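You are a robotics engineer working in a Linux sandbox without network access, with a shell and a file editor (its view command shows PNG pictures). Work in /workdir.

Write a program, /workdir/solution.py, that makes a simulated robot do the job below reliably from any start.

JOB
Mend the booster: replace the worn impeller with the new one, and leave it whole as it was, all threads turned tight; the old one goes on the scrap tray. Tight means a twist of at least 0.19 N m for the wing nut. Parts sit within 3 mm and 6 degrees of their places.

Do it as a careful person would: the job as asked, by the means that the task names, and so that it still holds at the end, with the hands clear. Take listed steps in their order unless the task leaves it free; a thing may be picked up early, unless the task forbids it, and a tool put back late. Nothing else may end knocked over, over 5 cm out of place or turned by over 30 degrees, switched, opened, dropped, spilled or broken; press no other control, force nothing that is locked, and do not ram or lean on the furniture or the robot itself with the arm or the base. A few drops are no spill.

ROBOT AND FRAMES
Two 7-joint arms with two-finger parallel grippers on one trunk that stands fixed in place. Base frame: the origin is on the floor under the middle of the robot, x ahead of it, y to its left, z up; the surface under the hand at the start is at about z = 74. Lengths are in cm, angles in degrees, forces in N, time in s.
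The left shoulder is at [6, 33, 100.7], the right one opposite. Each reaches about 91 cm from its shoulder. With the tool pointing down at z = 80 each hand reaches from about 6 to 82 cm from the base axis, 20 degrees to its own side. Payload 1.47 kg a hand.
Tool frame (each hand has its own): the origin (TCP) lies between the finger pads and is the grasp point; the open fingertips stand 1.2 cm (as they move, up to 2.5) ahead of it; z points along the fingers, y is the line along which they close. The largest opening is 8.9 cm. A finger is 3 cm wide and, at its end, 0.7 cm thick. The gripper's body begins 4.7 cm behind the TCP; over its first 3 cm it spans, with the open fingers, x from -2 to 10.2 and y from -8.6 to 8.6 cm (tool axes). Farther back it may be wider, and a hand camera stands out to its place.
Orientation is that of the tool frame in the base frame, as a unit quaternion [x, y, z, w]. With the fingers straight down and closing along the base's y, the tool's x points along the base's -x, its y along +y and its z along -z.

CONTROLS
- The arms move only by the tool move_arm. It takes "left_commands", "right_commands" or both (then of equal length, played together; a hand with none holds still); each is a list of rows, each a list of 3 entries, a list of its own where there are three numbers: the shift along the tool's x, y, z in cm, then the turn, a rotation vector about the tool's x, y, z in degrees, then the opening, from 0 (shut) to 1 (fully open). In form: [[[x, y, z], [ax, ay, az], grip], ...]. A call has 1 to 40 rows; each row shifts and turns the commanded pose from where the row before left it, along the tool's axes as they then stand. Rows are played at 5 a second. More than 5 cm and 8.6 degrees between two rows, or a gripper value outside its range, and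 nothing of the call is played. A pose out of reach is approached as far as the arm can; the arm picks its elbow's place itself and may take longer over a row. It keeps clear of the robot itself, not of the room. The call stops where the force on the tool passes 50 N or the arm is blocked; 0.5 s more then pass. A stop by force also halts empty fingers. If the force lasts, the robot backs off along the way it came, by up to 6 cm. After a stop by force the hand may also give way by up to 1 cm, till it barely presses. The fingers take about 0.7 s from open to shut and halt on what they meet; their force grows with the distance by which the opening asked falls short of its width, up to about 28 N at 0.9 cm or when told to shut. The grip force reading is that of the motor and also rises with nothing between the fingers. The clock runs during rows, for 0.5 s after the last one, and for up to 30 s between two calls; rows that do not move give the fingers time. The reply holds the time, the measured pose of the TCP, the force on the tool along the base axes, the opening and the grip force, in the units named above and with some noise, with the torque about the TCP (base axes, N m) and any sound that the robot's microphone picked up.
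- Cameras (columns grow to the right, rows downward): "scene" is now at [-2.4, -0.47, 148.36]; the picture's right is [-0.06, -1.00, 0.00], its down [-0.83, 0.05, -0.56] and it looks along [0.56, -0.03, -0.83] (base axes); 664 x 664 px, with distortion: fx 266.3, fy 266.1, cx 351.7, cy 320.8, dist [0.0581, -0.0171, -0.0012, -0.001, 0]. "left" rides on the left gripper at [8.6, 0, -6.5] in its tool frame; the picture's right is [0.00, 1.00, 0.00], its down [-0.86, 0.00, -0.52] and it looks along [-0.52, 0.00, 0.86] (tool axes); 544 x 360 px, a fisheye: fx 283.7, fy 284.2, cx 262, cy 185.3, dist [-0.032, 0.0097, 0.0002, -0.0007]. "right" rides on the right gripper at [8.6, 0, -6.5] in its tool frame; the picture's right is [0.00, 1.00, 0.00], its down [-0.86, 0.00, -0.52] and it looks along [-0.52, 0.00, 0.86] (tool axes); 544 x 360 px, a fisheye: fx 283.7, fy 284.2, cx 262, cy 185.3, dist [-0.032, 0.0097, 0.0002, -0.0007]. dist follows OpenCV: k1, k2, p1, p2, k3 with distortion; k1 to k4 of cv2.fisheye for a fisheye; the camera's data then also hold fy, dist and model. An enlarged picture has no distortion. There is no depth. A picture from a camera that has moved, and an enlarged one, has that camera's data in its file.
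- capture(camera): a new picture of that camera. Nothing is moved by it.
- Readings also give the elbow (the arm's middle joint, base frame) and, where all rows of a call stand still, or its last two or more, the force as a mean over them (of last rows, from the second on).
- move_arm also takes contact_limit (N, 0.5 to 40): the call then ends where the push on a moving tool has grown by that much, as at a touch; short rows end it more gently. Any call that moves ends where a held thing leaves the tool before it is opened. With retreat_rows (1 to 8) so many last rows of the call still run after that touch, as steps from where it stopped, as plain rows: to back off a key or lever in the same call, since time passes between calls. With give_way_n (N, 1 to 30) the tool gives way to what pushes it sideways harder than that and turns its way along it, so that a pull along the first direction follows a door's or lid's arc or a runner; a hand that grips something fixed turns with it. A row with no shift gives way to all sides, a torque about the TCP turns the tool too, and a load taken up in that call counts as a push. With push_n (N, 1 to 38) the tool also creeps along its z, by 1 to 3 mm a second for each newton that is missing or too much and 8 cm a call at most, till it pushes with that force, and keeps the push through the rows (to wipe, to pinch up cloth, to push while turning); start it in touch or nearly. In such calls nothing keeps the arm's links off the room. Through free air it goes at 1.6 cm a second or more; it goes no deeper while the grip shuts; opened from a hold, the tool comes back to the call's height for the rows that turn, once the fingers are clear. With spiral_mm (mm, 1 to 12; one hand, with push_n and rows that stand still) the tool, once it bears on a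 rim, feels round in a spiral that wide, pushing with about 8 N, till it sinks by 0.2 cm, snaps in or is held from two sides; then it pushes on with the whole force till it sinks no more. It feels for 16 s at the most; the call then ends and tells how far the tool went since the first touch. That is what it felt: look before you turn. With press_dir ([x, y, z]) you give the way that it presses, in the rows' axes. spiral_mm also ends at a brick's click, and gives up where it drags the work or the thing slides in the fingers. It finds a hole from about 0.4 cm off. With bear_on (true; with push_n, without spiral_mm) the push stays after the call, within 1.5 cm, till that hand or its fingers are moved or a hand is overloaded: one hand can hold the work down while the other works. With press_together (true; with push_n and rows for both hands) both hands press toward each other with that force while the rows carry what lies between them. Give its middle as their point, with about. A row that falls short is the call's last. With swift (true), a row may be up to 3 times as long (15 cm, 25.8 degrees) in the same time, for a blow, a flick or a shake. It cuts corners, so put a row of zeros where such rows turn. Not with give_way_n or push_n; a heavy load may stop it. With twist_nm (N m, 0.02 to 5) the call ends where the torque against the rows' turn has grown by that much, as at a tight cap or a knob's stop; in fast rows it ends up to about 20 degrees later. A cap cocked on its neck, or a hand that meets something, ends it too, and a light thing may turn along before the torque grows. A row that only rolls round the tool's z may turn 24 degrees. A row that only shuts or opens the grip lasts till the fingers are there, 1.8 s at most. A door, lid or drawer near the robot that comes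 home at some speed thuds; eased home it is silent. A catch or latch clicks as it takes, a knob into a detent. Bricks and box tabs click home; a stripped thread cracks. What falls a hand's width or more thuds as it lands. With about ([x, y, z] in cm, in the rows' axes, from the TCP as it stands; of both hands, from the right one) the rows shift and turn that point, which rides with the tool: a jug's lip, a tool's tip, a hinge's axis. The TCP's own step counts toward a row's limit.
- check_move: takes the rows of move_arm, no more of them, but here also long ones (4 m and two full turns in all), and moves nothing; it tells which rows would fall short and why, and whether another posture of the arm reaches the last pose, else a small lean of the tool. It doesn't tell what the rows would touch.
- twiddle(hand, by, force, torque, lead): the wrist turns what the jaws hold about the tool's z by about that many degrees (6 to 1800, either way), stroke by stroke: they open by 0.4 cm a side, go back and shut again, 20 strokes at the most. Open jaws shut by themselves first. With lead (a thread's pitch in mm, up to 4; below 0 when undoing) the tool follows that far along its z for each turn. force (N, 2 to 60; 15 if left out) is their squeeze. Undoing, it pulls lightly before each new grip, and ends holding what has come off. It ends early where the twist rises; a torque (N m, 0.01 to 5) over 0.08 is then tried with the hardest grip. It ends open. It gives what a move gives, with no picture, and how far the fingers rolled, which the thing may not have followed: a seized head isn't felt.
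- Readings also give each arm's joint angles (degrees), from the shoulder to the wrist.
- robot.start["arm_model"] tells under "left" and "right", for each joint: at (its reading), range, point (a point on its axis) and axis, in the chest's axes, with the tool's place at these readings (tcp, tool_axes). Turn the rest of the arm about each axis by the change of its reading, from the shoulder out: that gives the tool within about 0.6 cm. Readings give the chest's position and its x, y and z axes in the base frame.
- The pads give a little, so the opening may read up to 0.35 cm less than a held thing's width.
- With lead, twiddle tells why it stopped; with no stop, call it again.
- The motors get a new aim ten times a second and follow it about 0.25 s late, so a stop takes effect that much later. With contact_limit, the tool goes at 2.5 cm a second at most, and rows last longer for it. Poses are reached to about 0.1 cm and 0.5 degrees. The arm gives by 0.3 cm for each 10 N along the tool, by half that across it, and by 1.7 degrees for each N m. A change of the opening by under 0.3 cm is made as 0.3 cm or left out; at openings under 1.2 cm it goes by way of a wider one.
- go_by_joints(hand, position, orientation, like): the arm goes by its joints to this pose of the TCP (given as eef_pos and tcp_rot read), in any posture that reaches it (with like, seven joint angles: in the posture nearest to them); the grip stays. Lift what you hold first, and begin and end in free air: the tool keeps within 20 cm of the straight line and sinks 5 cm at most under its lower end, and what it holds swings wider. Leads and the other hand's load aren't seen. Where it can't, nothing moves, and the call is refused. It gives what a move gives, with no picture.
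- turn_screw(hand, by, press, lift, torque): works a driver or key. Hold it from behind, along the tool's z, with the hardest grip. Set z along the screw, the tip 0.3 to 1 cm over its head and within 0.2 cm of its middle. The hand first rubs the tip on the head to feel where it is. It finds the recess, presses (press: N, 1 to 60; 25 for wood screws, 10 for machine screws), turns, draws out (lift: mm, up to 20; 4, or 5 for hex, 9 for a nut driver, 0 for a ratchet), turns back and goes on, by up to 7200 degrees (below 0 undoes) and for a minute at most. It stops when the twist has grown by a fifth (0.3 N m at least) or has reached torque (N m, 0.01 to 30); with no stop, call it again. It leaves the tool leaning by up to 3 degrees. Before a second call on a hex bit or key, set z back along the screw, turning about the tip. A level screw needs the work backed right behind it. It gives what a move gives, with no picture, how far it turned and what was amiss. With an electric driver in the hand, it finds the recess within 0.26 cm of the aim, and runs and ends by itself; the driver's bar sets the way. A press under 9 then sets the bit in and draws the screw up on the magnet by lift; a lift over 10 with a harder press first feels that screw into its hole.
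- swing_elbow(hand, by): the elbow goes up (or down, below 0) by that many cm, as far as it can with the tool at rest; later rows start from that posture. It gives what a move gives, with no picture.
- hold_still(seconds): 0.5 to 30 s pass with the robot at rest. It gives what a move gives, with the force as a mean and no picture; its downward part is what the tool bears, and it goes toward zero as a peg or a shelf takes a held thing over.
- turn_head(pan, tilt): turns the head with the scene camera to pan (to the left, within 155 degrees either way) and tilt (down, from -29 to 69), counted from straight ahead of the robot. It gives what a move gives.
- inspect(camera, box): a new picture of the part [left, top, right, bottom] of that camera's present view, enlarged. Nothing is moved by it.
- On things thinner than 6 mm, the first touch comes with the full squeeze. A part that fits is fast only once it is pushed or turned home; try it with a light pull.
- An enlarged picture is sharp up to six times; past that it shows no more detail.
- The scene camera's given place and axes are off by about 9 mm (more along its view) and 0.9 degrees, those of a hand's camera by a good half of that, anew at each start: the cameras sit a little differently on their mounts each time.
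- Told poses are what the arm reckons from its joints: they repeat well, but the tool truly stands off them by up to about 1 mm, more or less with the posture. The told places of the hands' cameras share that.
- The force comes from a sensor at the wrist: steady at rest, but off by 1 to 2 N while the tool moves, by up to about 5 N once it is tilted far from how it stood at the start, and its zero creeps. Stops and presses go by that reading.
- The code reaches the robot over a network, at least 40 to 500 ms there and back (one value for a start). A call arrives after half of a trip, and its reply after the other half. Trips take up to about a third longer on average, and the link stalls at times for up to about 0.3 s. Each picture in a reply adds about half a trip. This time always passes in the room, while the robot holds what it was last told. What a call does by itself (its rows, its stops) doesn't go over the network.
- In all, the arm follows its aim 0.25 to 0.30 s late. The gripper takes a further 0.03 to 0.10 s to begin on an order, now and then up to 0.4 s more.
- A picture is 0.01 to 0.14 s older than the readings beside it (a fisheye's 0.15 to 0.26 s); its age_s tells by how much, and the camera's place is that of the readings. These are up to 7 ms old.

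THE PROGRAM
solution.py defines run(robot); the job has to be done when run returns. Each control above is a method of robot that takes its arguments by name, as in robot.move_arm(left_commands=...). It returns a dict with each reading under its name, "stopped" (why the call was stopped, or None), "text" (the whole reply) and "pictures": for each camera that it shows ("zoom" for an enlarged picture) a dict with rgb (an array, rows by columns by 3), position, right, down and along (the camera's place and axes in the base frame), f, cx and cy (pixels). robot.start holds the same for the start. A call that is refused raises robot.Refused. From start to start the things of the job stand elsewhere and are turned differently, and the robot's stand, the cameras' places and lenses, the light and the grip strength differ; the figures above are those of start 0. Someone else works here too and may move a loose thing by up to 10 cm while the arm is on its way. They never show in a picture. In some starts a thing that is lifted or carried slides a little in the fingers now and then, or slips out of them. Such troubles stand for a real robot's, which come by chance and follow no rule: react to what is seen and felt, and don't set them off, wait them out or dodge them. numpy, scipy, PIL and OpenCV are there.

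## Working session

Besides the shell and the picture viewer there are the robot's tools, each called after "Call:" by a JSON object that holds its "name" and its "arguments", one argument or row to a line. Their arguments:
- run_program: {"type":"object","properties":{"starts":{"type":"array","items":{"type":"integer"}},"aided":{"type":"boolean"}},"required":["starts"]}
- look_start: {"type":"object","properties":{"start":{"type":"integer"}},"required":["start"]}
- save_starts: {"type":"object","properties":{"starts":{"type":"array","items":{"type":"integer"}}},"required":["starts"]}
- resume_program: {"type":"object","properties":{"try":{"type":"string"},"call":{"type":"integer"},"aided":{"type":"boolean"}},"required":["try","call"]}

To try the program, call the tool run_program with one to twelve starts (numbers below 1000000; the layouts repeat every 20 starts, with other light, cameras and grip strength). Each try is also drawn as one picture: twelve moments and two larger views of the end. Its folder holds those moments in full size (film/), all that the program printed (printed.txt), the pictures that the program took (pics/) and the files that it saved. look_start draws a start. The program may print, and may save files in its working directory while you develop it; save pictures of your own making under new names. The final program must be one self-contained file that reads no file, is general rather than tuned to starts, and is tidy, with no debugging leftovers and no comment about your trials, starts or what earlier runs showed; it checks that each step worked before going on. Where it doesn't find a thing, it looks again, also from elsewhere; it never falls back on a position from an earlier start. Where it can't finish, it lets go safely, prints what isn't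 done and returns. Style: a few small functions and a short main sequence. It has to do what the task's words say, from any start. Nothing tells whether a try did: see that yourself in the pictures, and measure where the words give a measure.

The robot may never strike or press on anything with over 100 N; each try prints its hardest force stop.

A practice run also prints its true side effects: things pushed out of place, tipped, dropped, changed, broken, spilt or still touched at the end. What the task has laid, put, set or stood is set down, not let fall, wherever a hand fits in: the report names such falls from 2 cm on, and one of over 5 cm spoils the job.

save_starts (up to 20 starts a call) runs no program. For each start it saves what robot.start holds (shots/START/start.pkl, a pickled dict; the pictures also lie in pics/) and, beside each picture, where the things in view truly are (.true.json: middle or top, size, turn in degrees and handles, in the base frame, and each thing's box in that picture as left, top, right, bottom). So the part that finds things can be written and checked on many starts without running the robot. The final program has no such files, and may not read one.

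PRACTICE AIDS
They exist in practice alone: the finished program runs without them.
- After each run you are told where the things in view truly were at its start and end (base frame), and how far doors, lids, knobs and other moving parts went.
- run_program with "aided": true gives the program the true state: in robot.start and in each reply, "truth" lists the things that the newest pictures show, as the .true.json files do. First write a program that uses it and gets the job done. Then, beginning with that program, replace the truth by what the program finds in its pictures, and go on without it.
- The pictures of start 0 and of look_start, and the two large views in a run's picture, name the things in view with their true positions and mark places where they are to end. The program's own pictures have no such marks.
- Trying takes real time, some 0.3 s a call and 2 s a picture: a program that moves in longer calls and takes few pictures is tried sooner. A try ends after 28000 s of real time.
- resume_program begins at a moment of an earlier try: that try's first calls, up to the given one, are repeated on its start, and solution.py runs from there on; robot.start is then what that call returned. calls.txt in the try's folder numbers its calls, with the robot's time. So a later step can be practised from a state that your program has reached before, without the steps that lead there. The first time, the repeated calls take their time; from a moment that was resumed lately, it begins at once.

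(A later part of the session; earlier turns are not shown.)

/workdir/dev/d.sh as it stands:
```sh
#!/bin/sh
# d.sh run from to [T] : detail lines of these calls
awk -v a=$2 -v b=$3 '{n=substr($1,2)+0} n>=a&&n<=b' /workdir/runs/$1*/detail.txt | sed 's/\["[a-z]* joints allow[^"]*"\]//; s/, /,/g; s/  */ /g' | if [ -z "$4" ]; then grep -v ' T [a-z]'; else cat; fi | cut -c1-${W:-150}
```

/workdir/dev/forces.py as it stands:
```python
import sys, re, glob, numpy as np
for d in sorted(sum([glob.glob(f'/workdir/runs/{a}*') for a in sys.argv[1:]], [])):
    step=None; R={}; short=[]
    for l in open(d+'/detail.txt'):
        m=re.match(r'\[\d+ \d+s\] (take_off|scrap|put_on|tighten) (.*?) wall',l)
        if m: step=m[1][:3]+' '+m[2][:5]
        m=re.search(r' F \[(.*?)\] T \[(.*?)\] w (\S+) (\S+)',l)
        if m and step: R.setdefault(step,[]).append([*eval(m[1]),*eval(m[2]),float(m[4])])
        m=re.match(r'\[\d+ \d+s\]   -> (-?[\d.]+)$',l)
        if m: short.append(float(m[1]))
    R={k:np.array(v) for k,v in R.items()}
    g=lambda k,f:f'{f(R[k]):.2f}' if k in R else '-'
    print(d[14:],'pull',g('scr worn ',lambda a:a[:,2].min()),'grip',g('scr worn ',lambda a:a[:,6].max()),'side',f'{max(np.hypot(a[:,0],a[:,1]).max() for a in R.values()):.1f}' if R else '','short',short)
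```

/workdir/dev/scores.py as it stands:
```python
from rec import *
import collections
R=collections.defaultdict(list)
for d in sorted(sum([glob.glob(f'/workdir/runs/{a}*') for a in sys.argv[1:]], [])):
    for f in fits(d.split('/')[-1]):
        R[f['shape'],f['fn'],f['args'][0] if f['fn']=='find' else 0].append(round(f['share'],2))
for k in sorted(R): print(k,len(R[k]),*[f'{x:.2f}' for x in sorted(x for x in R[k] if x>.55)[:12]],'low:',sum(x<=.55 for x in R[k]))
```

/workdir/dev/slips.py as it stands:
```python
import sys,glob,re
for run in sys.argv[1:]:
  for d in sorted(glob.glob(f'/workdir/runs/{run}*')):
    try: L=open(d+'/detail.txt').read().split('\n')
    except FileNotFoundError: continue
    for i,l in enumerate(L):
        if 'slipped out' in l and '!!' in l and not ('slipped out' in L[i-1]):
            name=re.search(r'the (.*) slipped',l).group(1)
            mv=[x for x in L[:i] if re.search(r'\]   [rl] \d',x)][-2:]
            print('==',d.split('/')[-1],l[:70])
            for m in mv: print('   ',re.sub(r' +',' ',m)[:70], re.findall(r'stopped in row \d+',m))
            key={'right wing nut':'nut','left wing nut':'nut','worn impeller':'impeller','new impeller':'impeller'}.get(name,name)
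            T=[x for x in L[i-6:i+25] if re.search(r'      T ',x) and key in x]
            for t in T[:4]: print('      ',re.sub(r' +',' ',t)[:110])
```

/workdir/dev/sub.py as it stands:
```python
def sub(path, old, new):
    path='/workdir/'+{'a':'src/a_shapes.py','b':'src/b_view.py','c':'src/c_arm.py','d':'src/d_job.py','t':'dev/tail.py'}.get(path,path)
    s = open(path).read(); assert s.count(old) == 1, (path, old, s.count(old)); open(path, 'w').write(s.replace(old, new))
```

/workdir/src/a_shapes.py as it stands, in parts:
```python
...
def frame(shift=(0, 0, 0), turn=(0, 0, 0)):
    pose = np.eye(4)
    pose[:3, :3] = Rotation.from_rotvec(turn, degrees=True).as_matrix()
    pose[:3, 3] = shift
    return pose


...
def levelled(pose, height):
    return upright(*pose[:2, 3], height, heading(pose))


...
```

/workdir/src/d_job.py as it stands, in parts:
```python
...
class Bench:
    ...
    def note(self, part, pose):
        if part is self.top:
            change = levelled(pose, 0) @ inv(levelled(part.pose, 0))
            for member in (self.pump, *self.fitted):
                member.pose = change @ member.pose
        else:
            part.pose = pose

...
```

```bash
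cd /workdir/dev; python3 - <<'E'
from sub import sub
sub('d',"change = levelled(pose, 0) @ inv","change = levelled(pose @ frame(part.shape.middle), 0) @ inv")
E
cd ..; W=160 dev/d.sh 025_start24 64 100 T | grep -v -E "T (worn|casing|diff|new|scrap|spares|pump)" | sed 's/ J7.*\[.stopped.*/ STOP/; s/ T \[[^]]*\]//' | head -60; python3 dev/slips.py 025 | cut -c1-110
```

```text
[64 155s] r 1 [38.89,-25.73,93.36] [-0.2,0.1] h102.3 F [-0.3,0.0,-0.5] w 1.6 28.3 J7 -77.3 
[64 155s] T wing nut [38.9,-25.7,91.6] 12.0 1 90.5
[65 156s] r 1 [38.87,-25.73,93.66] [-0.2,0.1] h102.3 F [-0.3,0.0,-0.3] w 1.6 28.5 J7 -77.3 
[65 156s] T wing nut [38.9,-25.7,91.9] 12.0 1 90.8
[66 157s] r 1 [38.86,-25.74,94.11] [-0.2,0.1] h102.3 F [-0.3,0.2,-0.3] w 1.6 28.0 J7 -77.2 
[66 157s] T wing nut [38.9,-25.7,92.3] 12.0 1 91.3
[66 157s] -> 1.0
[66 157s] free_spot right wing nut wall 319
[67 157s] -> [52.75,-2.5,74.0] [0.0,0.0] h0.0
[68 161s] r 21 [52.79,-2.49,96.6] [0.1,-0.1] h30.1 F [-0.2,0.0,0.0] w 0.0 23.3 J7 -0.1 ['heard: thud','stopped in row 14 (right hand): the hel
[68 161s] T wing nut [57.8,5.5,75.6] -12.0 57 73.4
[68 161s] !! take_off the right wing nut slipped out
[68 161s] recover wall 325
[69 164s] r 7 [52.75,-2.49,102.56] [0.2,-0.1] h30.1 F [-0.3,0.0,0.0] w 0.99 0.0 J7 0.3 
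[69 164s] T wing nut [60.5,4.5,75.0] 107.0 0 74.0
[71 166s] r 4 [52.73,-2.5,106.03] [0.2,-0.4] h30.1 F [-0.2,0.0,0.1] w 8.88 0.0 J7 0.4 
[72 169s] r 10 [40.02,-19.29,106.03] [-0.3,0.1] h22.1 F [-0.1,0.0,0.2] w 8.88 0.0 J7 6.1 
[73 169s] find COVER pic 11 0.89 [40.01,-19.28,88.5] [-0.0,0.0] h-10.2 d [0.02,0.0,-0.0] [-0.0,0.0,-0.3]
[73 169s] take_off right wing nut wall 334
[73 169s] grasp right wing nut wall 334
[74 174s] r 10 [52.81,-2.49,106.01] [-0.1,0.0] h32.9 F [-0.5,0.0,-0.1] w 8.88 0.1 J7 -2.2 
[75 174s] find NUT pic 12 0.89 [60.48,4.51,73.72] [-2.7,1.6] h-164.0 d [-10.19,-2.2,-0.28] [-2.5,2.0,-14.0]
[76 178s] r 12 [60.4,4.02,82.53] [2.9,-1.8] h15.8 F [-0.2,-0.1,0.1] w 2.48 0.1 J7 10.3 
[77 178s] find NUT pic 13 0.89 [60.34,4.44,73.71] [-2.7,1.6] h-163.9 d [0.16,0.03,0.0] [0.0,-0.0,0.1]
[78 183s] r 15 {'contact_limit': 6} [60.34,4.28,77.84] [2.8,-1.8] h15.9 F [-0.4,0.0,-0.6] w 2.48 0.1 STOP
[79 184s] r 2 [60.37,4.28,78.28] [2.5,-1.7] h15.9 F [-0.2,0.1,0.0] w 2.48 0.1 J7 10.1 
[79 184s] !! grasp something keeps the jaws from the right wing nut
[79 184s] !! take_off something keeps the jaws from the right wing nut
[79 184s] recover wall 348
[80 186s] r 7 [60.36,4.22,84.26] [2.5,-1.7] h15.9 F [-0.2,-0.1,-0.1] w 3.49 0.1 J7 11.2 
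[82 190s] r 10 [58.28,2.81,106.05] [2.5,-1.5] h16.0 F [-0.2,0.2,-0.1] w 8.83 0.0 J7 14.3 
[83 193s] r 12 [40.16,-19.33,106.03] [-0.1,0.0] h21.8 F [-0.2,0.1,0.1] w 8.83 0.0 J7 6.3 
[84 193s] find COVER pic 14 0.90 [40.0,-19.27,88.5] [-0.0,0.0] h-10.2 d [-0.02,0.01,-0.0] [-0.0,0.0,0.1]
[84 193s] take_off right wing nut wall 358
[84 193s] grasp right wing nut wall 358
[85 199s] r 12 [57.27,2.32,106.05] [0.3,-5.7] h34.7 F [-0.3,0.2,0.0] w 8.83 0.1 J7 -3.3 
[86 199s] find NUT pic 15 0.82 [60.45,4.36,73.71] [0.0,-0.0] h-163.2 d [-0.09,0.11,-0.0] [0.0,-0.0,0.7]
[87 203s] r 11 [60.41,4.38,82.58] [-0.2,0.1] h17.2 F [-0.3,0.1,-0.1] w 2.44 0.1 J7 11.3 
[88 203s] find NUT pic 16 0.97 [60.33,4.37,73.71] [0.0,-0.0] h-163.1 d [0.11,-0.04,0.0] [0.0,-0.0,0.1]
[89 207s] r 15 {'contact_limit': 6} [60.3,4.38,76.67] [0.3,-0.5] h16.8 F [-1.6,0.4,1.9] w 2.44 0.0 J7 11.1 
[90 209s] r 1 [60.34,4.37,76.67] [0.3,-0.5] h16.9 F [-1.3,0.0,2.6] w 1.6 28.2 J7 10.9 
[90 209s] -> 0.0
[90 209s] free_spot right wing nut wall 375
[91 209s] -> [49.75,4.25,74.0] [0.0,0.0] h0.0
[92 214s] r 21 [49.79,4.25,81.03] [0.3,-0.4] h45.1 F [-0.4,0.1,-0.1] w 1.6 27.7 J7 -9.9 
[92 214s] T wing nut [49.9,4.5,79.4] 135.0 0 78.4
[92 214s] lower wall 383
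[93 216s] r 6 [49.8,4.31,79.29] [0.3,-0.4] h45.1 F [-0.5,-0.1,-0.2] w 1.6 27.1 J7 -10.1 
[93 216s] T wing nut [49.9,4.5,77.6] 135.0 0 76.6
[94 221s] r 21 {'contact_limit': 2.5} [49.79,4.29,76.66] [0.3,-0.4] h45.1 F [-0.4,0.1,0.3] w 1.6 28.3 STOP
[94 221s] T wing nut [49.9,4.5,75.0] 135.0 0 74.0
[95 222s] r 1 [49.81,4.31,76.66] [0.3,-0.5] h45.1 F [-1.7,-1.0,3.7] w 1.6 27.8 J7 -10.4 
[96 222s] r 1 [49.81,4.31,76.66] [0.3,-0.4] h45.1 F [-0.3,0.2,0.6] w 1.6 27.6 J7 -10.4 
[97 225s] r 7 [49.79,4.28,82.64] [0.3,-0.4] h45.1 F [-0.3,0.1,0.0] w 2.6 0.0 J7 -9.3 
[97 225s] take_off left wing nut wall 396
[97 225s] grasp left wing nut wall 396
[98 229s] r 17 [39.9,-19.27,105.92] [-0.2,-0.1] h21.8 F [-0.2,0.2,0.0] w 8.83 0.1 J7 6.7 
[99 229s] find COVER pic 18 0.88 [40.0,-19.25,88.5] [-0.0,0.0] h-10.2 d [0.0,0.02,-0.0] [-0.0,0.0,0.0]
[100 234s] r 7 [41.12,-12.67,98.12] [-0.0,-0.0] h-10.3 F [-0.2,0.1,0.1] w 2.44 0.0 J7 42.1 
== 025_start20 [166 420s] !! take_off the diffuser slipped out
    [164 414s] r 1 [47.58, -20.02, 93.53] [0.0, 0.0] h-15.5 F [0.0, 0.3, - []
    [166 420s] r 24 [64.32, -49.67, 81.56] [0.1, -0.1] h-14.9 F [-0.1, 0.1 ['stopped in row 24']
       [164 414s] T diffuser [47.6, -20.0, 91.2] -105.0 0 90.1
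       [166 420s] T diffuser [64.7, -49.6, 75.1] -105.0 0 74.0
       [177 448s] T diffuser [64.6, -49.7, 75.1] -105.0 0 74.0
       [179 454s] T diffuser [59.8, -41.3, 79.0] -105.0 0 77.9
== 025_start24 [68 161s] !! take_off the right wing nut slipped out
    [66 157s] r 1 [38.86, -25.74, 94.11] [-0.2, 0.1] h102.3 F [-0.3, 0.2,  []
    [68 161s] r 21 [52.79, -2.49, 96.6] [0.1, -0.1] h30.1 F [-0.2, 0.0, 0. ['stopped in row 14']
       [66 157s] T wing nut [38.9, -25.7, 92.3] 12.0 1 91.3
       [68 161s] T wing nut [57.8, 5.5, 75.6] -12.0 57 73.4
       [69 164s] T wing nut [60.5, 4.5, 75.0] 107.0 0 74.0
== 025_start24 [215 459s] !! scrap the worn impeller slipped out
    [214 455s] r 1 [40.45, -19.06, 93.06] [-0.4, -0.8] h50.7 F [0.6, 0.4,  []
    [215 459s] r 26 [40.18, 15.75, 100.13] [-0.1, 0.1] h58.8 F [-0.1, 0.7, ['stopped in row 15']
       [213 454s] T worn impeller [40.0, -19.2, 88.5] -100.0 0 87.3
       [214 455s] T worn impeller [40.5, -19.0, 90.8] -100.0 1 89.5
       [215 459s] T worn impeller [40.4, 11.0, 75.5] -92.0 1 74.3
       [216 460s] T worn impeller [40.6, 11.0, 75.2] -92.0 0 74.0
== 025_start25 [148 329s] !! take_off the cover slipped out
    [146 328s] r 1 [49.77, -27.05, 96.63] [-0.3, -0.2] h-1.5 F [0.0, -0.2, []
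    [148 329s] r 18 [50.89, -31.51, 100.08] [0.0, -0.2] h-4.2 F [-0.4, -0. ['stopped in row 4']
       [146 328s] T casing cover [49.8, -27.1, 93.6] -92.0 0 91.3
       [148 329s] T casing cover [49.8, -27.1, 90.8] -91.0 0 88.5
== 025_start25 [338 743s] !! line_up the cover slipped out
    [337 741s] r 1 [55.83, -50.02, 79.37] [0.1, 0.0] h-14.8 F [-0.6, -1.1, []
    [338 743s] r 18 [55.79, -50.07, 97.2] [0.2, -0.1] h-14.9 F [-0.1, -0.7 ['stopped in row 7']
       [337 741s] T casing cover [55.8, -50.0, 76.3] -105.0 0 74.0
       [338 743s] T casing cover [56.4, -50.1, 76.3] -104.0 0 74.0
       [350 771s] T casing cover [48.3, -27.0, 97.3] -93.0 0 94.9
       [353 775s] T casing cover [49.7, -27.2, 94.3] -92.0 0 92.0
== 025_start30 [357 669s] !! line_up the right wing nut slipped out
    [356 667s] r 1 [51.69, -37.26, 76.85] [-0.1, -0.1] h1.0 F [-0.1, 0.5,  []
    [357 669s] r 19 [50.32, -34.11, 100.15] [-0.1, -0.1] h2.7 F [-0.4, 0.2 ['stopped in row 10']
       [357 669s] T wing nut [51.7, -37.2, 76.3] -156.0 0 75.2
       [358 670s] T wing nut [51.7, -37.2, 75.0] -156.0 0 74.0
       [367 689s] T wing nut [51.6, -37.2, 75.0] -156.0 1 74.0
       [368 694s] T wing nut [43.1, -17.4, 97.5] -78.0 1 96.5
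```

```bash
cd /workdir/dev; python3 scores.py 025 | cut -c1-200 | head -40; python3 forces.py 025 | cut -c1-200 | head -30; python3 slides.py 025 | grep -v "rows 8 \|diffuser.*d .*0.0.,\|stopped" | cut -c1-120
```

```text
('COVER', 'best', 0) 24 0.93 0.93 0.94 0.94 0.94 0.95 0.95 0.95 0.95 0.95 0.96 0.96 low: 0
('COVER', 'find', 0.5) 12 0.82 0.84 0.85 0.86 0.86 0.86 0.86 0.86 0.86 0.88 0.89 0.94 low: 0
('COVER', 'find', 0.75) 26 0.81 0.82 0.82 0.82 0.82 0.83 0.84 0.84 0.85 0.85 0.85 0.88 low: 0
('COVER', 'find', 3) 48 0.69 0.73 0.73 0.73 0.75 0.75 0.75 0.76 0.76 0.76 0.76 0.77 low: 0
('COVER', 'find', 10.5) 67 0.77 0.80 0.81 0.82 0.82 0.84 0.84 0.84 0.85 0.86 0.86 0.86 low: 1
('DIFFUSER', 'best', 0) 24 0.79 0.86 0.87 0.88 0.88 0.88 0.89 0.90 0.90 0.90 0.90 0.90 low: 0
('DIFFUSER', 'find', 0.5) 12 0.87 0.87 0.87 0.87 0.89 0.91 0.91 0.93 0.93 0.93 0.94 0.94 low: 0
('DIFFUSER', 'find', 0.75) 25 0.86 0.87 0.87 0.90 0.91 0.92 0.93 0.93 0.93 0.94 0.94 0.95 low: 0
('DIFFUSER', 'find', 10.5) 13 0.97 0.98 0.98 0.99 0.99 0.99 1.00 1.00 1.00 1.00 1.00 1.00 low: 0
('IMPELLER', 'best', 0) 34 0.84 0.87 0.88 0.88 0.92 0.92 0.93 0.93 0.94 0.94 0.95 0.95 low: 0
('IMPELLER', 'find', 0.5) 12 0.89 0.92 0.94 0.94 0.95 0.96 0.96 0.96 0.97 0.97 0.98 0.98 low: 0
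('IMPELLER', 'find', 0.75) 31 0.85 0.86 0.86 0.86 0.87 0.87 0.90 0.90 0.90 0.91 0.92 0.92 low: 0
('IMPELLER', 'find', 3) 16 0.86 0.90 0.91 0.93 0.94 0.94 0.96 0.96 0.97 0.98 0.98 0.98 low: 0
('IMPELLER', 'find', 10.5) 47 0.88 0.89 0.89 0.89 0.90 0.92 0.92 0.94 0.95 0.95 0.95 0.95 low: 0
('NUT', 'find', 0.5) 24 0.82 0.83 0.85 0.86 0.87 0.87 0.88 0.89 0.89 0.89 0.89 0.90 low: 0
('NUT', 'find', 0.75) 52 0.82 0.83 0.84 0.85 0.85 0.85 0.86 0.86 0.86 0.86 0.86 0.86 low: 0
('NUT', 'find', 10.5) 28 0.73 0.74 0.75 0.75 0.77 0.77 0.77 0.77 0.78 0.78 0.78 0.78 low: 0
('PUMP', 'find', 0.5) 37 0.70 0.75 0.76 0.77 0.78 0.78 0.80 0.81 0.81 0.82 0.82 0.82 low: 0
('PUMP', 'find', 10.5) 58 0.89 0.89 0.90 0.91 0.91 0.92 0.92 0.93 0.93 0.93 0.93 0.93 low: 30
('STUD', 'find', 0.5) 24 0.95 0.95 0.95 0.95 0.95 1.00 1.00 1.00 1.00 1.00 1.00 1.00 low: 0
025_start20 pull -19.70 grip 28.20 side 5.2 short [0.0, 1.0, 0.0, 1.0, 0.0, 0.0, 0.0, 0.0, 0.0, 0.0, 0.0, 0.0, 0.0]
025_start21 pull -20.10 grip 28.60 side 5.2 short [0.0, 1.0, 0.0, 1.0, 0.0, 0.0, 0.0, 0.0, 0.0, 0.0, 0.0, 0.0]
025_start22 pull -21.30 grip 28.70 side 5.2 short [0.0, 1.0, 0.0, 1.0, 0.0, 0.0, 0.0, 0.0, 0.0, 0.0, 0.0, 0.0]
025_start23 pull -13.40 grip 28.70 side 4.7 short [0.0, 1.0, 0.0, 1.0, 0.0, 0.0, 0.0, 0.0, 0.0, 0.0, 0.0, 0.0]
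025_start24 pull -21.50 grip 28.40 side 6.2 short [0.0, 1.0, 0.0, 0.0, 1.0, 0.0, 0.0, 0.0, 0.0, 0.0, 0.0, 0.0, 0.0, 0.0]
025_start25 pull -12.70 grip 28.50 side 6.0 short [0.0, 1.0, 0.0, 1.0, 0.0, 0.0, 0.0, 0.0, 0.0, 0.0, 0.0, 0.0, 0.0, 0.0]
025_start26 pull -14.40 grip 28.20 side 5.6 short [0.0, 1.0, 0.0, 1.0, 0.0, 0.0, 0.0, 0.0, 0.0, 0.0, 0.0, 0.0]
025_start27 pull 0.30 grip 0.10 side 5.8 short [0.0, 1.0, 0.0, 1.0, 0.0, 0.0, 0.0, 0.0, 0.0, 0.0, 0.0, 0.0, 0.0]
025_start28 pull -15.70 grip 28.30 side 4.8 short [0.0, 1.0, 0.0, 1.0, 0.0, 0.0, 0.0, 0.0, 0.0, 0.0, 0.0, 0.0]
025_start29 pull 0.00 grip 0.00 side 6.1 short [0.0, 1.0, 0.0, 1.0, 0.0, 0.0, 0.0, 0.0, 0.0, 0.0, 0.0, 0.0, 0.0]
025_start30 pull 0.30 grip 0.00 side 9.9 short [0.0, 1.0, 0.0, 1.0, 0.0, 0.0, 0.0, 0.0, 0.0, 0.0, 0.0, 0.0, 0.0, 0.0, 0.0]
025_start31 pull -0.90 grip 28.10 side 5.7 short [0.0, 1.0, 0.0, 1.0, 0.0, 0.0, 0.0, 0.0, 0.0, 0.0, 0.0, 0.0, 0.0]
025_start24 301 620 casing cover rows 20 z 79.31 -> 100.26 d [-0.12, -0.02, -0.55, -1.0, 0.0]
025_start25 273 626 worn impeller rows 26 z 92.97 -> 81.98 d [-0.04, -0.02, -0.51, 0.8, 0.0]
025_start27 260 511 new impeller rows 5 z 90.38 -> 90.04 d [-0.01, -0.02, 0.34, 0.8, 0.0]
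025_start29 190 391 worn impeller rows 1 z 93.14 -> 93.14 d [0.0, 0.0, -0.2, 0.0, 0.0]
025_start30 261 509 new impeller rows 25 z 94.8 -> 81.66 d [0.07, -0.07, -0.46, 0.5, -1.0]
025_start31 189 471 worn impeller rows 1 z 92.66 -> 92.66 d [-0.1, 0.1, -0.3, 0.0, -1.0]
```

```bash
cd /workdir && wc -l src/*.py && cat dev/build.sh && ls runs | tail -20
```

```text
  192 src/a_shapes.py
  168 src/b_view.py
  166 src/c_arm.py
  446 src/d_job.py
  972 total
#!/bin/sh
cd /workdir; cat src/*.py > solution.py; [ "$1" = dev ] && cat dev/tail.py $2 >> solution.py; python3 -m py_compile solution.py && rm -rf __pycache__
018_start4
018_start6
019_start0
020_start0
021_start0
022_start0
023_start0
024_start0
025_start20
025_start21
025_start22
025_start23
025_start24
025_start25
025_start26
025_start27
025_start28
025_start29
025_start30
025_start31
```

```bash
cd /workdir && cat src/d_job.py
```

```text
# -------------------------------------------------------------------------------------- finding

class Bench:
    """The two arms, and what is known of the things before them."""

    def __init__(self, robot):
        self.robot, self.left, self.right = robot, Arm(robot, "left"), Arm(robot, "right")
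        self.arm = self.left  # the one at work
        self.pump = Part("pump", PUMP, "blue", upright(z=TABLE))
        self.tray = Part("scrap tray", TRAY, "red", upright(z=TABLE))
        self.new = Part("new impeller", IMPELLER, "brass", upright(z=TRAY_FLOOR), upright(z=12.8), 38)
        self.worn = Part("worn impeller", IMPELLER, "green", None, upright(z=12.8))
        self.diffuser = Part("diffuser", DIFFUSER, "black", None, upright(z=13.9), 8)
        self.cover = Part("cover", COVER, "blue", None, upright(z=14.5), 12)
        self.nuts = [Part(f"{name} wing nut", NUT, "brass", None, upright(0, y, 15.3), 4)
                     for name, y in (("right", -STUD_SPACING), ("left", STUD_SPACING))]
        self.fitted = [self.worn, self.diffuser, self.cover, *self.nuts]
        self.things = [self.pump, self.tray, self.new, *self.fitted]
        for part in self.fitted:
            part.pose = self.pump.pose @ part.seat

    @property
    def top(self):
        """What tells from above where the pump stands."""
        return self.cover if self.cover in self.fitted else self.pump

    def note(self, part, pose):
        if part is self.top:
            change = levelled(pose @ frame(part.shape.middle), 0) @ inv(levelled(part.pose, 0))
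            for member in (self.pump, *self.fitted):
                member.pose = change @ member.pose
        else:
            part.pose = pose

    def use(self, arm):
        if arm is not self.arm:
            self.arm.park()
            self.arm = arm

    def overview(self):
        side = self.robot.start["pictures"]["scene"]["rgb"].shape[0]
        window = [side // 7, side // 7, side * 6 // 7, side * 6 // 7]
        return View(self.robot.inspect(camera="scene", box=window)["pictures"]["zoom"])


def sight(bench, part, guess, spread):
    """Look for the part within spread of the guess, and note its pose if it is there."""
    view = bench.arm.look(apply(guess, part.shape.middle), part.shape.radius + spread)
    if part is bench.tray:
        found = [pose for pose in blobs(view, part, TABLE) if apart(pose, guess) < 1.5 * spread]
    else:
        twins = [other.pose for other in bench.things if other.shape is part.shape and other != part]
        share, pose = view.find(part.shape, guess, spread, twins)
        found = [pose] if share >= part.shape.sure else []
    if part.shape is FALLEN_NUT:
        found = [levelled(pose, guess[2, 3]) for pose in found if abs(pose - guess)[2, 3] < 1]
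    if found:
        bench.note(part, found[0])
    return bool(found)


def sight_fallen(bench, nut, guess):
    """Look closely at each brass patch near the guess, for a nut that lies on its side."""
    nut.shape = FALLEN_NUT
    for patch in blobs(bench.arm.look(guess[:3, 3], 12), nut, guess[2, 3])[:4]:
        if apart(patch, guess) < 14 and sight(bench, nut, patch, 0.75):
            return True
    nut.shape = NUT
    return False


def guesses(bench, part):
    """Where it was, on the pump, where the head sees its colour, and then all over the table."""
    last, loose = part.pose, part.seat is not None and part not in bench.fitted
    level = min(last[2, 3], TRAY_FLOOR) if loose else last[2, 3]
    if last[:2, 3].any():
        yield levelled(last, last[2, 3])
        for height in (THREAD, 0, 1.5, 2.2) if loose else ():
            yield upright(z=height) @ bench.pump.pose @ part.seat
    yield from blobs(bench.overview(), part, level)[:4]
    lattice = np.arange(-81, 82, 18)
    grid = [upright(x, y, level, heading(last))
            for x, y, _ in box(lattice, lattice, [0]) + bench.pump.pose[:3, 3]
            if 20 < x < 80 and -74 < y < 50]
    yield from sorted(grid, key=lambda place: apart(place, last))


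def sightings(bench, part):
    """Go looking for the part, and yield whenever it seems to be in sight."""
    for guess in guesses(bench, part):
        if norm(guess[:2, 3] - bench.arm.shoulder) < REACH + 25:
            bench.arm.face(guess)
            nut = part in bench.nuts
            part.shape = NUT if nut else part.shape
            if sight(bench, part, guess, 10.5) or nut and sight_fallen(bench, part, guess):
                yield
    raise Setback(f"the {part.name} is nowhere to be seen")


def locate(bench, part):
    next(sightings(bench, part))


def calibrate(bench, part):
    """Find how the camera truly sits on the hand, from views all round a part of known height."""
    arm, shape, level, views, poses = bench.arm, part.shape, part.pose[2, 3], [], []
    locate(bench, part)
    part.pose = levelled(part.pose, level)
    for wrist, aside in ((-120, 4), (-40, -4), (40, 4), (120, -4)):
        arm.travel(arm.over(part.pose, level + 15, wrist) @ frame((0, aside, 0)))
        views.append(arm.look(apply(part.pose, shape.middle), shape.radius + 2))
        poses.append(views[-1].find(shape, part.pose, 3)[1])
    points, values = shape.outline[:, 0], np.r_[np.zeros(6), part.pose[:2, 3], heading(part.pose)]

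    def unpack(by):
        return frame(by[:3], by[3:6]), upright(by[6], by[7], level, by[8])

    def misses(by, seen):
        mount, pose = unpack(by)
        expected = [view.project(apply(pose, points), view.told @ mount) for view in views]
        return pairs(np.subtract(expected, seen)).ravel()

    for _ in range(3):
        seen = [view.project(apply(pose, points)) for view, pose in zip(views, poses)]
        solution = least_squares(misses, values, loss="soft_l1", args=[seen])
        values = solution.x
        mount, pose = unpack(values)
        for view in views:
            view.camera = view.told @ mount
        shares, poses = zip(*[view.refine(shape, pose, ANYHOW) for view in views])
    if min(shares) < SURE or solution.fun.std() > 3:
        raise Setback(f"the views of the {part.name} disagree")
    arm.mount, arm.calibrated = mount, True
    bench.note(part, pose)


def free_spot(bench, part, arms):
    """A near place on bare table, well within these arms' reach, with room for the hand."""
    table = ndimage.median_filter(colour_maps(bench.overview(), TABLE)["table"], 5)
    room = ndimage.distance_transform_edt(np.pad(table, 1))[1:-1, 1:-1] * CELL
    for other in bench.things:
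        if other != part:
            room = np.minimum(room, norm(PLAN - other.pose[:2, 3], axis=2) - other.shape.radius)
    merit = np.minimum(room, 11.5) + 3 * np.minimum(room, part.shape.radius + 2.5)
    merit -= 0.15 * norm(PLAN - part.pose[:2, 3], axis=2) + 4 * np.maximum(abs(PLAN[..., 1]), FLANK)
    back, inward = WRIST * bench.arm.hold[0, 2], bench.arm.shoulder - PLAN
    for place in (PLAN, PLAN + back * inward / norm(inward, axis=2, keepdims=True)):  # jaws, wrist
        merit += np.minimum(norm(place - bench.pump.pose[:2, 3], axis=2), 21)
    for arm in arms:
        out = norm(PLAN - arm.shoulder, axis=2)
        merit -= 0.4 * np.maximum(out, REACH - 11) + 4 * abs(out - out.clip(30 + back, REACH - 6))
    return upright(*PLAN.reshape(-1, 2)[merit.argmax()], TABLE)


# ------------------------------------------------------------------------------------- handling

def clearance(bench, tool):
    """How far the hand's body and camera stay from the pump's axis, below the pump's top."""
    points = apply(tool, HAND) - bench.pump.pose[:3, 3]
    return norm(points[points[:, 2] < 19.5, :2], axis=1).min(initial=99)


def awkwardness(bench, tool):
    return 3 * max(11 - clearance(bench, tool), 0) + (bench.arm.wrist(tool) / 110) ** 6


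def approach(bench, tool):
    """Bring the hand to that pose; down past the pump, it goes slowly and by feel."""
    if clearance(bench, tool) < 11:
        bench.arm.travel(bench.arm.raised(tool, CARRY))
        bench.arm.go(tool, contact_limit=10)
    else:
        bench.arm.travel(tool)


def best_grip(bench, part):
    """The tool's pose on the part, and whether it is a makeshift that leans away from the pump."""
    shape, by_collar = part.shape, part.shape in (COVER, DIFFUSER)
    poses = [part.pose] + [bench.pump.pose @ part.seat] * by_collar
    plain = upright(1.0 if shape is FALLEN_NUT else 0, 0, shape.grip) @ DOWN
    grip = min(turned(plain, 90 if by_collar else shape.symmetry),
               key=lambda grip: sum(awkwardness(bench, pose @ grip) for pose in poses))
    if part.pose[2, 3] > TABLE + 5 or clearance(bench, part.pose @ grip) > 8.3:
        return grip, False
    leaning = [frame((0, 0, shape.grip - FINGER + lean / 40), (0, lean, 0)) @ upright(z=FINGER) @ DOWN
               for lean in (0, 12, 25)]
    return min((grip for pose in leaning for grip in turned(pose, 15)),
               key=lambda grip: awkwardness(bench, part.pose @ grip) + tilt(grip) / 2), True


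def grasp(bench, part):
    """Find the part and close the jaws on it. Tells whether the grip is a makeshift."""
    arm = bench.arm
    arm.opening = WIDEST
    for _ in sightings(bench, bench.top if part in bench.fitted else part):
        grip, makeshift = best_grip(bench, part)
        rough = makeshift or part.shape is FALLEN_NUT
        arm.opening = 5.0 if rough else part.shape.opening
        approach(bench, part.pose @ grip @ upright(z=-6))
        if sight(bench, part, part.pose, 0.75):
            break
    way = arm.steps(arm.aim, upright(z=-0.6 * rough) @ part.pose @ grip, 0.5)
    if not arm.play([*way, frame(), frame()], contact_limit=6):
        arm.play([upright(z=-0.3), frame()])
    arm.reckon()
    if apart(arm.pose, part.pose @ grip) > (1.0 if rough else 0.4):
        raise Setback(f"something keeps the jaws from the {part.name}")
    arm.grip(part, anyhow=rough)
    return makeshift


def check_hold(arm):
    """See how the part sits in the jaws by now. A nut is hidden by them, and goes by feel."""
    part = arm.held
    if part.shape not in (NUT, FALLEN_NUT):
        view = arm.look(apply(part.pose, part.shape.middle), part.shape.radius + 1)
        view.screens = view.screens[:2]
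        slides = [part.pose @ upright(z=-depth, turn=turn)
                  for depth in (0, 0.4, 0.8, 1.2, 1.6, -0.4, -0.8) for turn in (0, -4, 4)]
        share, pose = view.best(part.shape, slides, GRIPPED)
        if share >= SURE:
            part.pose, arm.hold = pose, inv(arm.pose) @ pose


def lower(arm, goal, height, press, leeway):
    """Lower the held part by feel from that height on to the goal, and press it home."""
    part, tool = arm.held, goal @ inv(arm.hold)
    arm.go(upright(z=height + 1) @ tool, upright(z=height) @ tool, stride=0.8)
    arm.rest = arm.read("force")
    way = arm.steps(arm.aim, upright(z=-0.8) @ tool, 0.15)
    afloat = arm.play(way, contact_limit=2.5) or arm.ease(-3, press)
    if apart(part.pose, goal) > 0.25:
        check_hold(arm)
    if afloat or abs((part.pose - goal)[2, 3]) > leeway:
        raise Setback(f"the {part.name} does not come to rest where it should")


def let_go(arm):
    up = arm.pose[2, :3]
    arm.release(arm.read("gripper_width") + 1, [frame(up * step) for step in (0.5, 1.5, 2, 2, 0)])


def handiest(bench, goal, step):
    """The goal, turned by whichever multiple of step suits the hand best."""
    return min((goal @ upright(turn=turn) for turn in range(0, 360, step)),
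               key=lambda pose: awkwardness(bench, pose @ inv(bench.arm.hold)))


def set_down(bench, spot):
    arm, part, goal = bench.arm, bench.arm.held, handiest(bench, spot, 15)
    approach(bench, upright(z=4) @ goal @ inv(arm.hold))
    check_hold(arm)
    lower(arm, goal, 2.2, 1.5, 1.8)
    part.pose = levelled(part.pose, goal[2, 3])
    let_go(arm)


def put_aside(bench, *other_arms):
    set_down(bench, free_spot(bench, bench.arm.held, [bench.arm, *other_arms]))


def strokes(arm, way):
    """Yields the rolls of stroke after stroke and the nut's rise, and takes it anew between them.

    The hand follows the nut's height by the turns made, and its axis by the side force. It turns
    the nut by the wings, and takes the deeper hold on the hub before the nut comes free.
    """
    nut = arm.held
    (*axis, level), seat = nut.pose[:3, 3], TABLE + nut.seat[2, 3]
    for _ in range(18):
        turn = way * max(90 - way * arm.wrist(arm.aim), 5)
        level = np.clip(level + PITCH * turn / 360, seat, seat + THREAD)
        yield arm.rolls(turn, PITCH), level - seat
        axis = axis + 0.4 * GIVE * arm.push[:2]
        nut.pose = upright(*axis, level, heading(arm.pose))
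        centred = nut.pose @ upright(z=NUT.grip if way * (level - seat) > 0.55 else WINGS) @ DOWN
        arm.release(4.5, arm.steps(arm.aim, centred, 0.7) + arm.rolls(-180 * way))
        arm.grip(nut, anyhow=True)


def unscrew(arm):
    for rolls, rise in strokes(arm, 1):
        if not arm.play(rolls, twist_nm=0.7):
            return False
        if rise > THREAD - 0.05 and arm.ease(1.0, 2.2):
            return True
    return False


def catch_thread(arm):
    """Give the nut its first turn under a light push, and try with a light pull that it holds."""
    rolls = arm.rolls(-150 - arm.wrist(arm.aim), PITCH)
    if not arm.play([upright(z=0.1), *rolls], twist_nm=0.15) or arm.ease(1.0, 2.2):
        raise Setback(f"the {arm.held.name} does not catch its thread")


def screw_tight(arm):
    slack = arm.read("ft_torque")[2]
    for rolls, _ in strokes(arm, -1):
        if not arm.play(rolls, twist_nm=0.12):
            for _ in range(10):
                arm.play(arm.rolls(-4, PITCH))
                if arm.read("ft_torque")[2] - slack >= TIGHT:
                    return
    raise Setback(f"the {arm.held.name} does not come tight")


def draw_out(bench):
    """Free the held part from the pump, if that is where it is."""
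    arm, part = bench.arm, bench.arm.held
    if apart(part.pose, bench.pump.pose @ part.seat) < 4:
        if not (arm.ease(1.0, 2.2) or unscrew(arm) if part.shape is NUT else arm.ease(2.2, 36)):
            raise Setback(f"the {part.name} does not come off")
    if part in bench.fitted:
        bench.fitted.remove(part)


def stand_up(bench):
    """Set a fallen nut down so far tipped toward its foot that it rights itself."""
    arm, nut = bench.arm, bench.arm.held
    nut.shape, arm.hold = NUT, arm.hold @ ON_SIDE @ frame(turn=(-25, 0, 0))
    put_aside(bench)


def pick_up(bench, part):
    for _ in range(4):
        if grasp(bench, part):
            put_aside(bench)
        elif part.shape is FALLEN_NUT:
            stand_up(bench)
        else:
            return draw_out(bench)
    raise Setback(f"the {part.name} offers no good grip")


# ---------------------------------------------------------------------------------------- steps

def survey(bench, part):
    bench.use(bench.right)
    calibrate(bench, part)
    locate(bench, bench.new)


def take_off(bench, part, *other_arms):
    bench.use(bench.right)
    pick_up(bench, part)
    put_aside(bench, *other_arms)


def scrap(bench, part):
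    """A tray beyond the right arm's reach is served by the left one, by way of the table."""
    locate(bench, bench.tray)
    if bench.right.reaches(bench.tray.pose) and bench.right.reaches(part.pose):
        bench.use(bench.right)
    else:
        ready = bench.left.calibrated and bench.left.reaches(part.pose)
        if bench.right.reaches(part.pose) and not ready:
            take_off(bench, part, bench.left)
        bench.use(bench.left)
        if not bench.left.calibrated:
            calibrate(bench, part)
    pick_up(bench, part)
    set_down(bench, levelled(bench.tray.pose, TRAY_FLOOR))
    locate(bench, part)
    locate(bench, bench.tray)
    if apart(part.pose, bench.tray.pose) > 2.5:
        raise Setback(f"the {part.name} is not in the middle of the scrap tray")


def line_up(bench, part):
    """Bring the held part over its seat, and see from there exactly where that is."""
    arm, mark, goal = bench.arm, bench.pump, bench.pump.pose @ part.seat
    if part.shape is NUT:
        goal = handiest(bench, goal @ upright(z=THREAD, turn=-40), 180) @ upright(turn=50)
        mark = Part("stud", STUD, "", levelled(goal, TABLE + STUD_HEIGHT))
    elif part.shape is IMPELLER:
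        goal = handiest(bench, goal, 60)
    seat = inv(mark.pose) @ goal
    arm.travel(upright(z=6.5) @ goal @ inv(arm.hold) @ frame((-0.5 * part.shape.width, 0, 0)))
    check_hold(arm)
    if not sight(bench, mark, mark.pose, 0.5):
        raise Setback("the pump is no longer where it was")
    return mark.pose @ seat


def put_on(bench, part):
    bench.use(bench.right)
    pick_up(bench, part)
    height, leeway = (1.8, 1.5) if part.shape is NUT else (3.5, 0.3)
    lower(bench.arm, line_up(bench, part), height, part.press, leeway)
    if part.shape is NUT:
        catch_thread(bench.arm)
    bench.fitted.append(part)
    if part.shape is NUT:
        screw_tight(bench.arm)
    let_go(bench.arm)
    seat = bench.pump.pose @ part.seat
    view = bench.arm.look(apply(seat, part.shape.middle), part.shape.radius + 1)
    share, part.pose = view.find(part.shape, levelled(part.pose, seat[2, 3]), 0.5)
    if share < SURE or apart(part.pose, seat) > 0.3 or tilt(part.pose) > 4:
        raise Setback(f"the {part.name} does not sit in its place")


def recover(bench):
    """Put down what is carried, take the hand clear and see where the pump stands."""
    arm = bench.arm
    for _ in range(3):
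        with suppress(Setback):
            if arm.held and arm.held not in bench.fitted:
                draw_out(bench)
                put_aside(bench)
    with suppress(Setback):
        if arm.pose[2, 3] < CARRY:
            let_go(arm)
        arm.opening = WIDEST
        arm.raise_elbow()
        arm.go(arm.raised(arm.aim, ROAM))
        if arm is bench.right:
            locate(bench, bench.top)


def attempt(bench, step, part):
    for _ in range(6):
        try:
            step(bench, part)
            return True
        except Setback as setback:
            print(f"Setback: {setback}.")
            recover(bench)
    return False


def run(robot):
    bench = Bench(robot)
    steps = [(survey, bench.cover),
             *[(take_off, part) for part in (*bench.nuts, bench.cover, bench.diffuser)],
             (scrap, bench.worn),
             *[(put_on, part) for part in (bench.new, bench.diffuser, bench.cover, *bench.nuts)]]
    while steps and attempt(bench, *steps[0]):
        steps.pop(0)
    with suppress(Setback):
        bench.arm.park()
    left = ", ".join(f"{step.__name__.replace('_', ' ')} the {part.name}" for step, part in steps)
    print(f"Not done: {left}." if steps else "The booster is mended.")
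```

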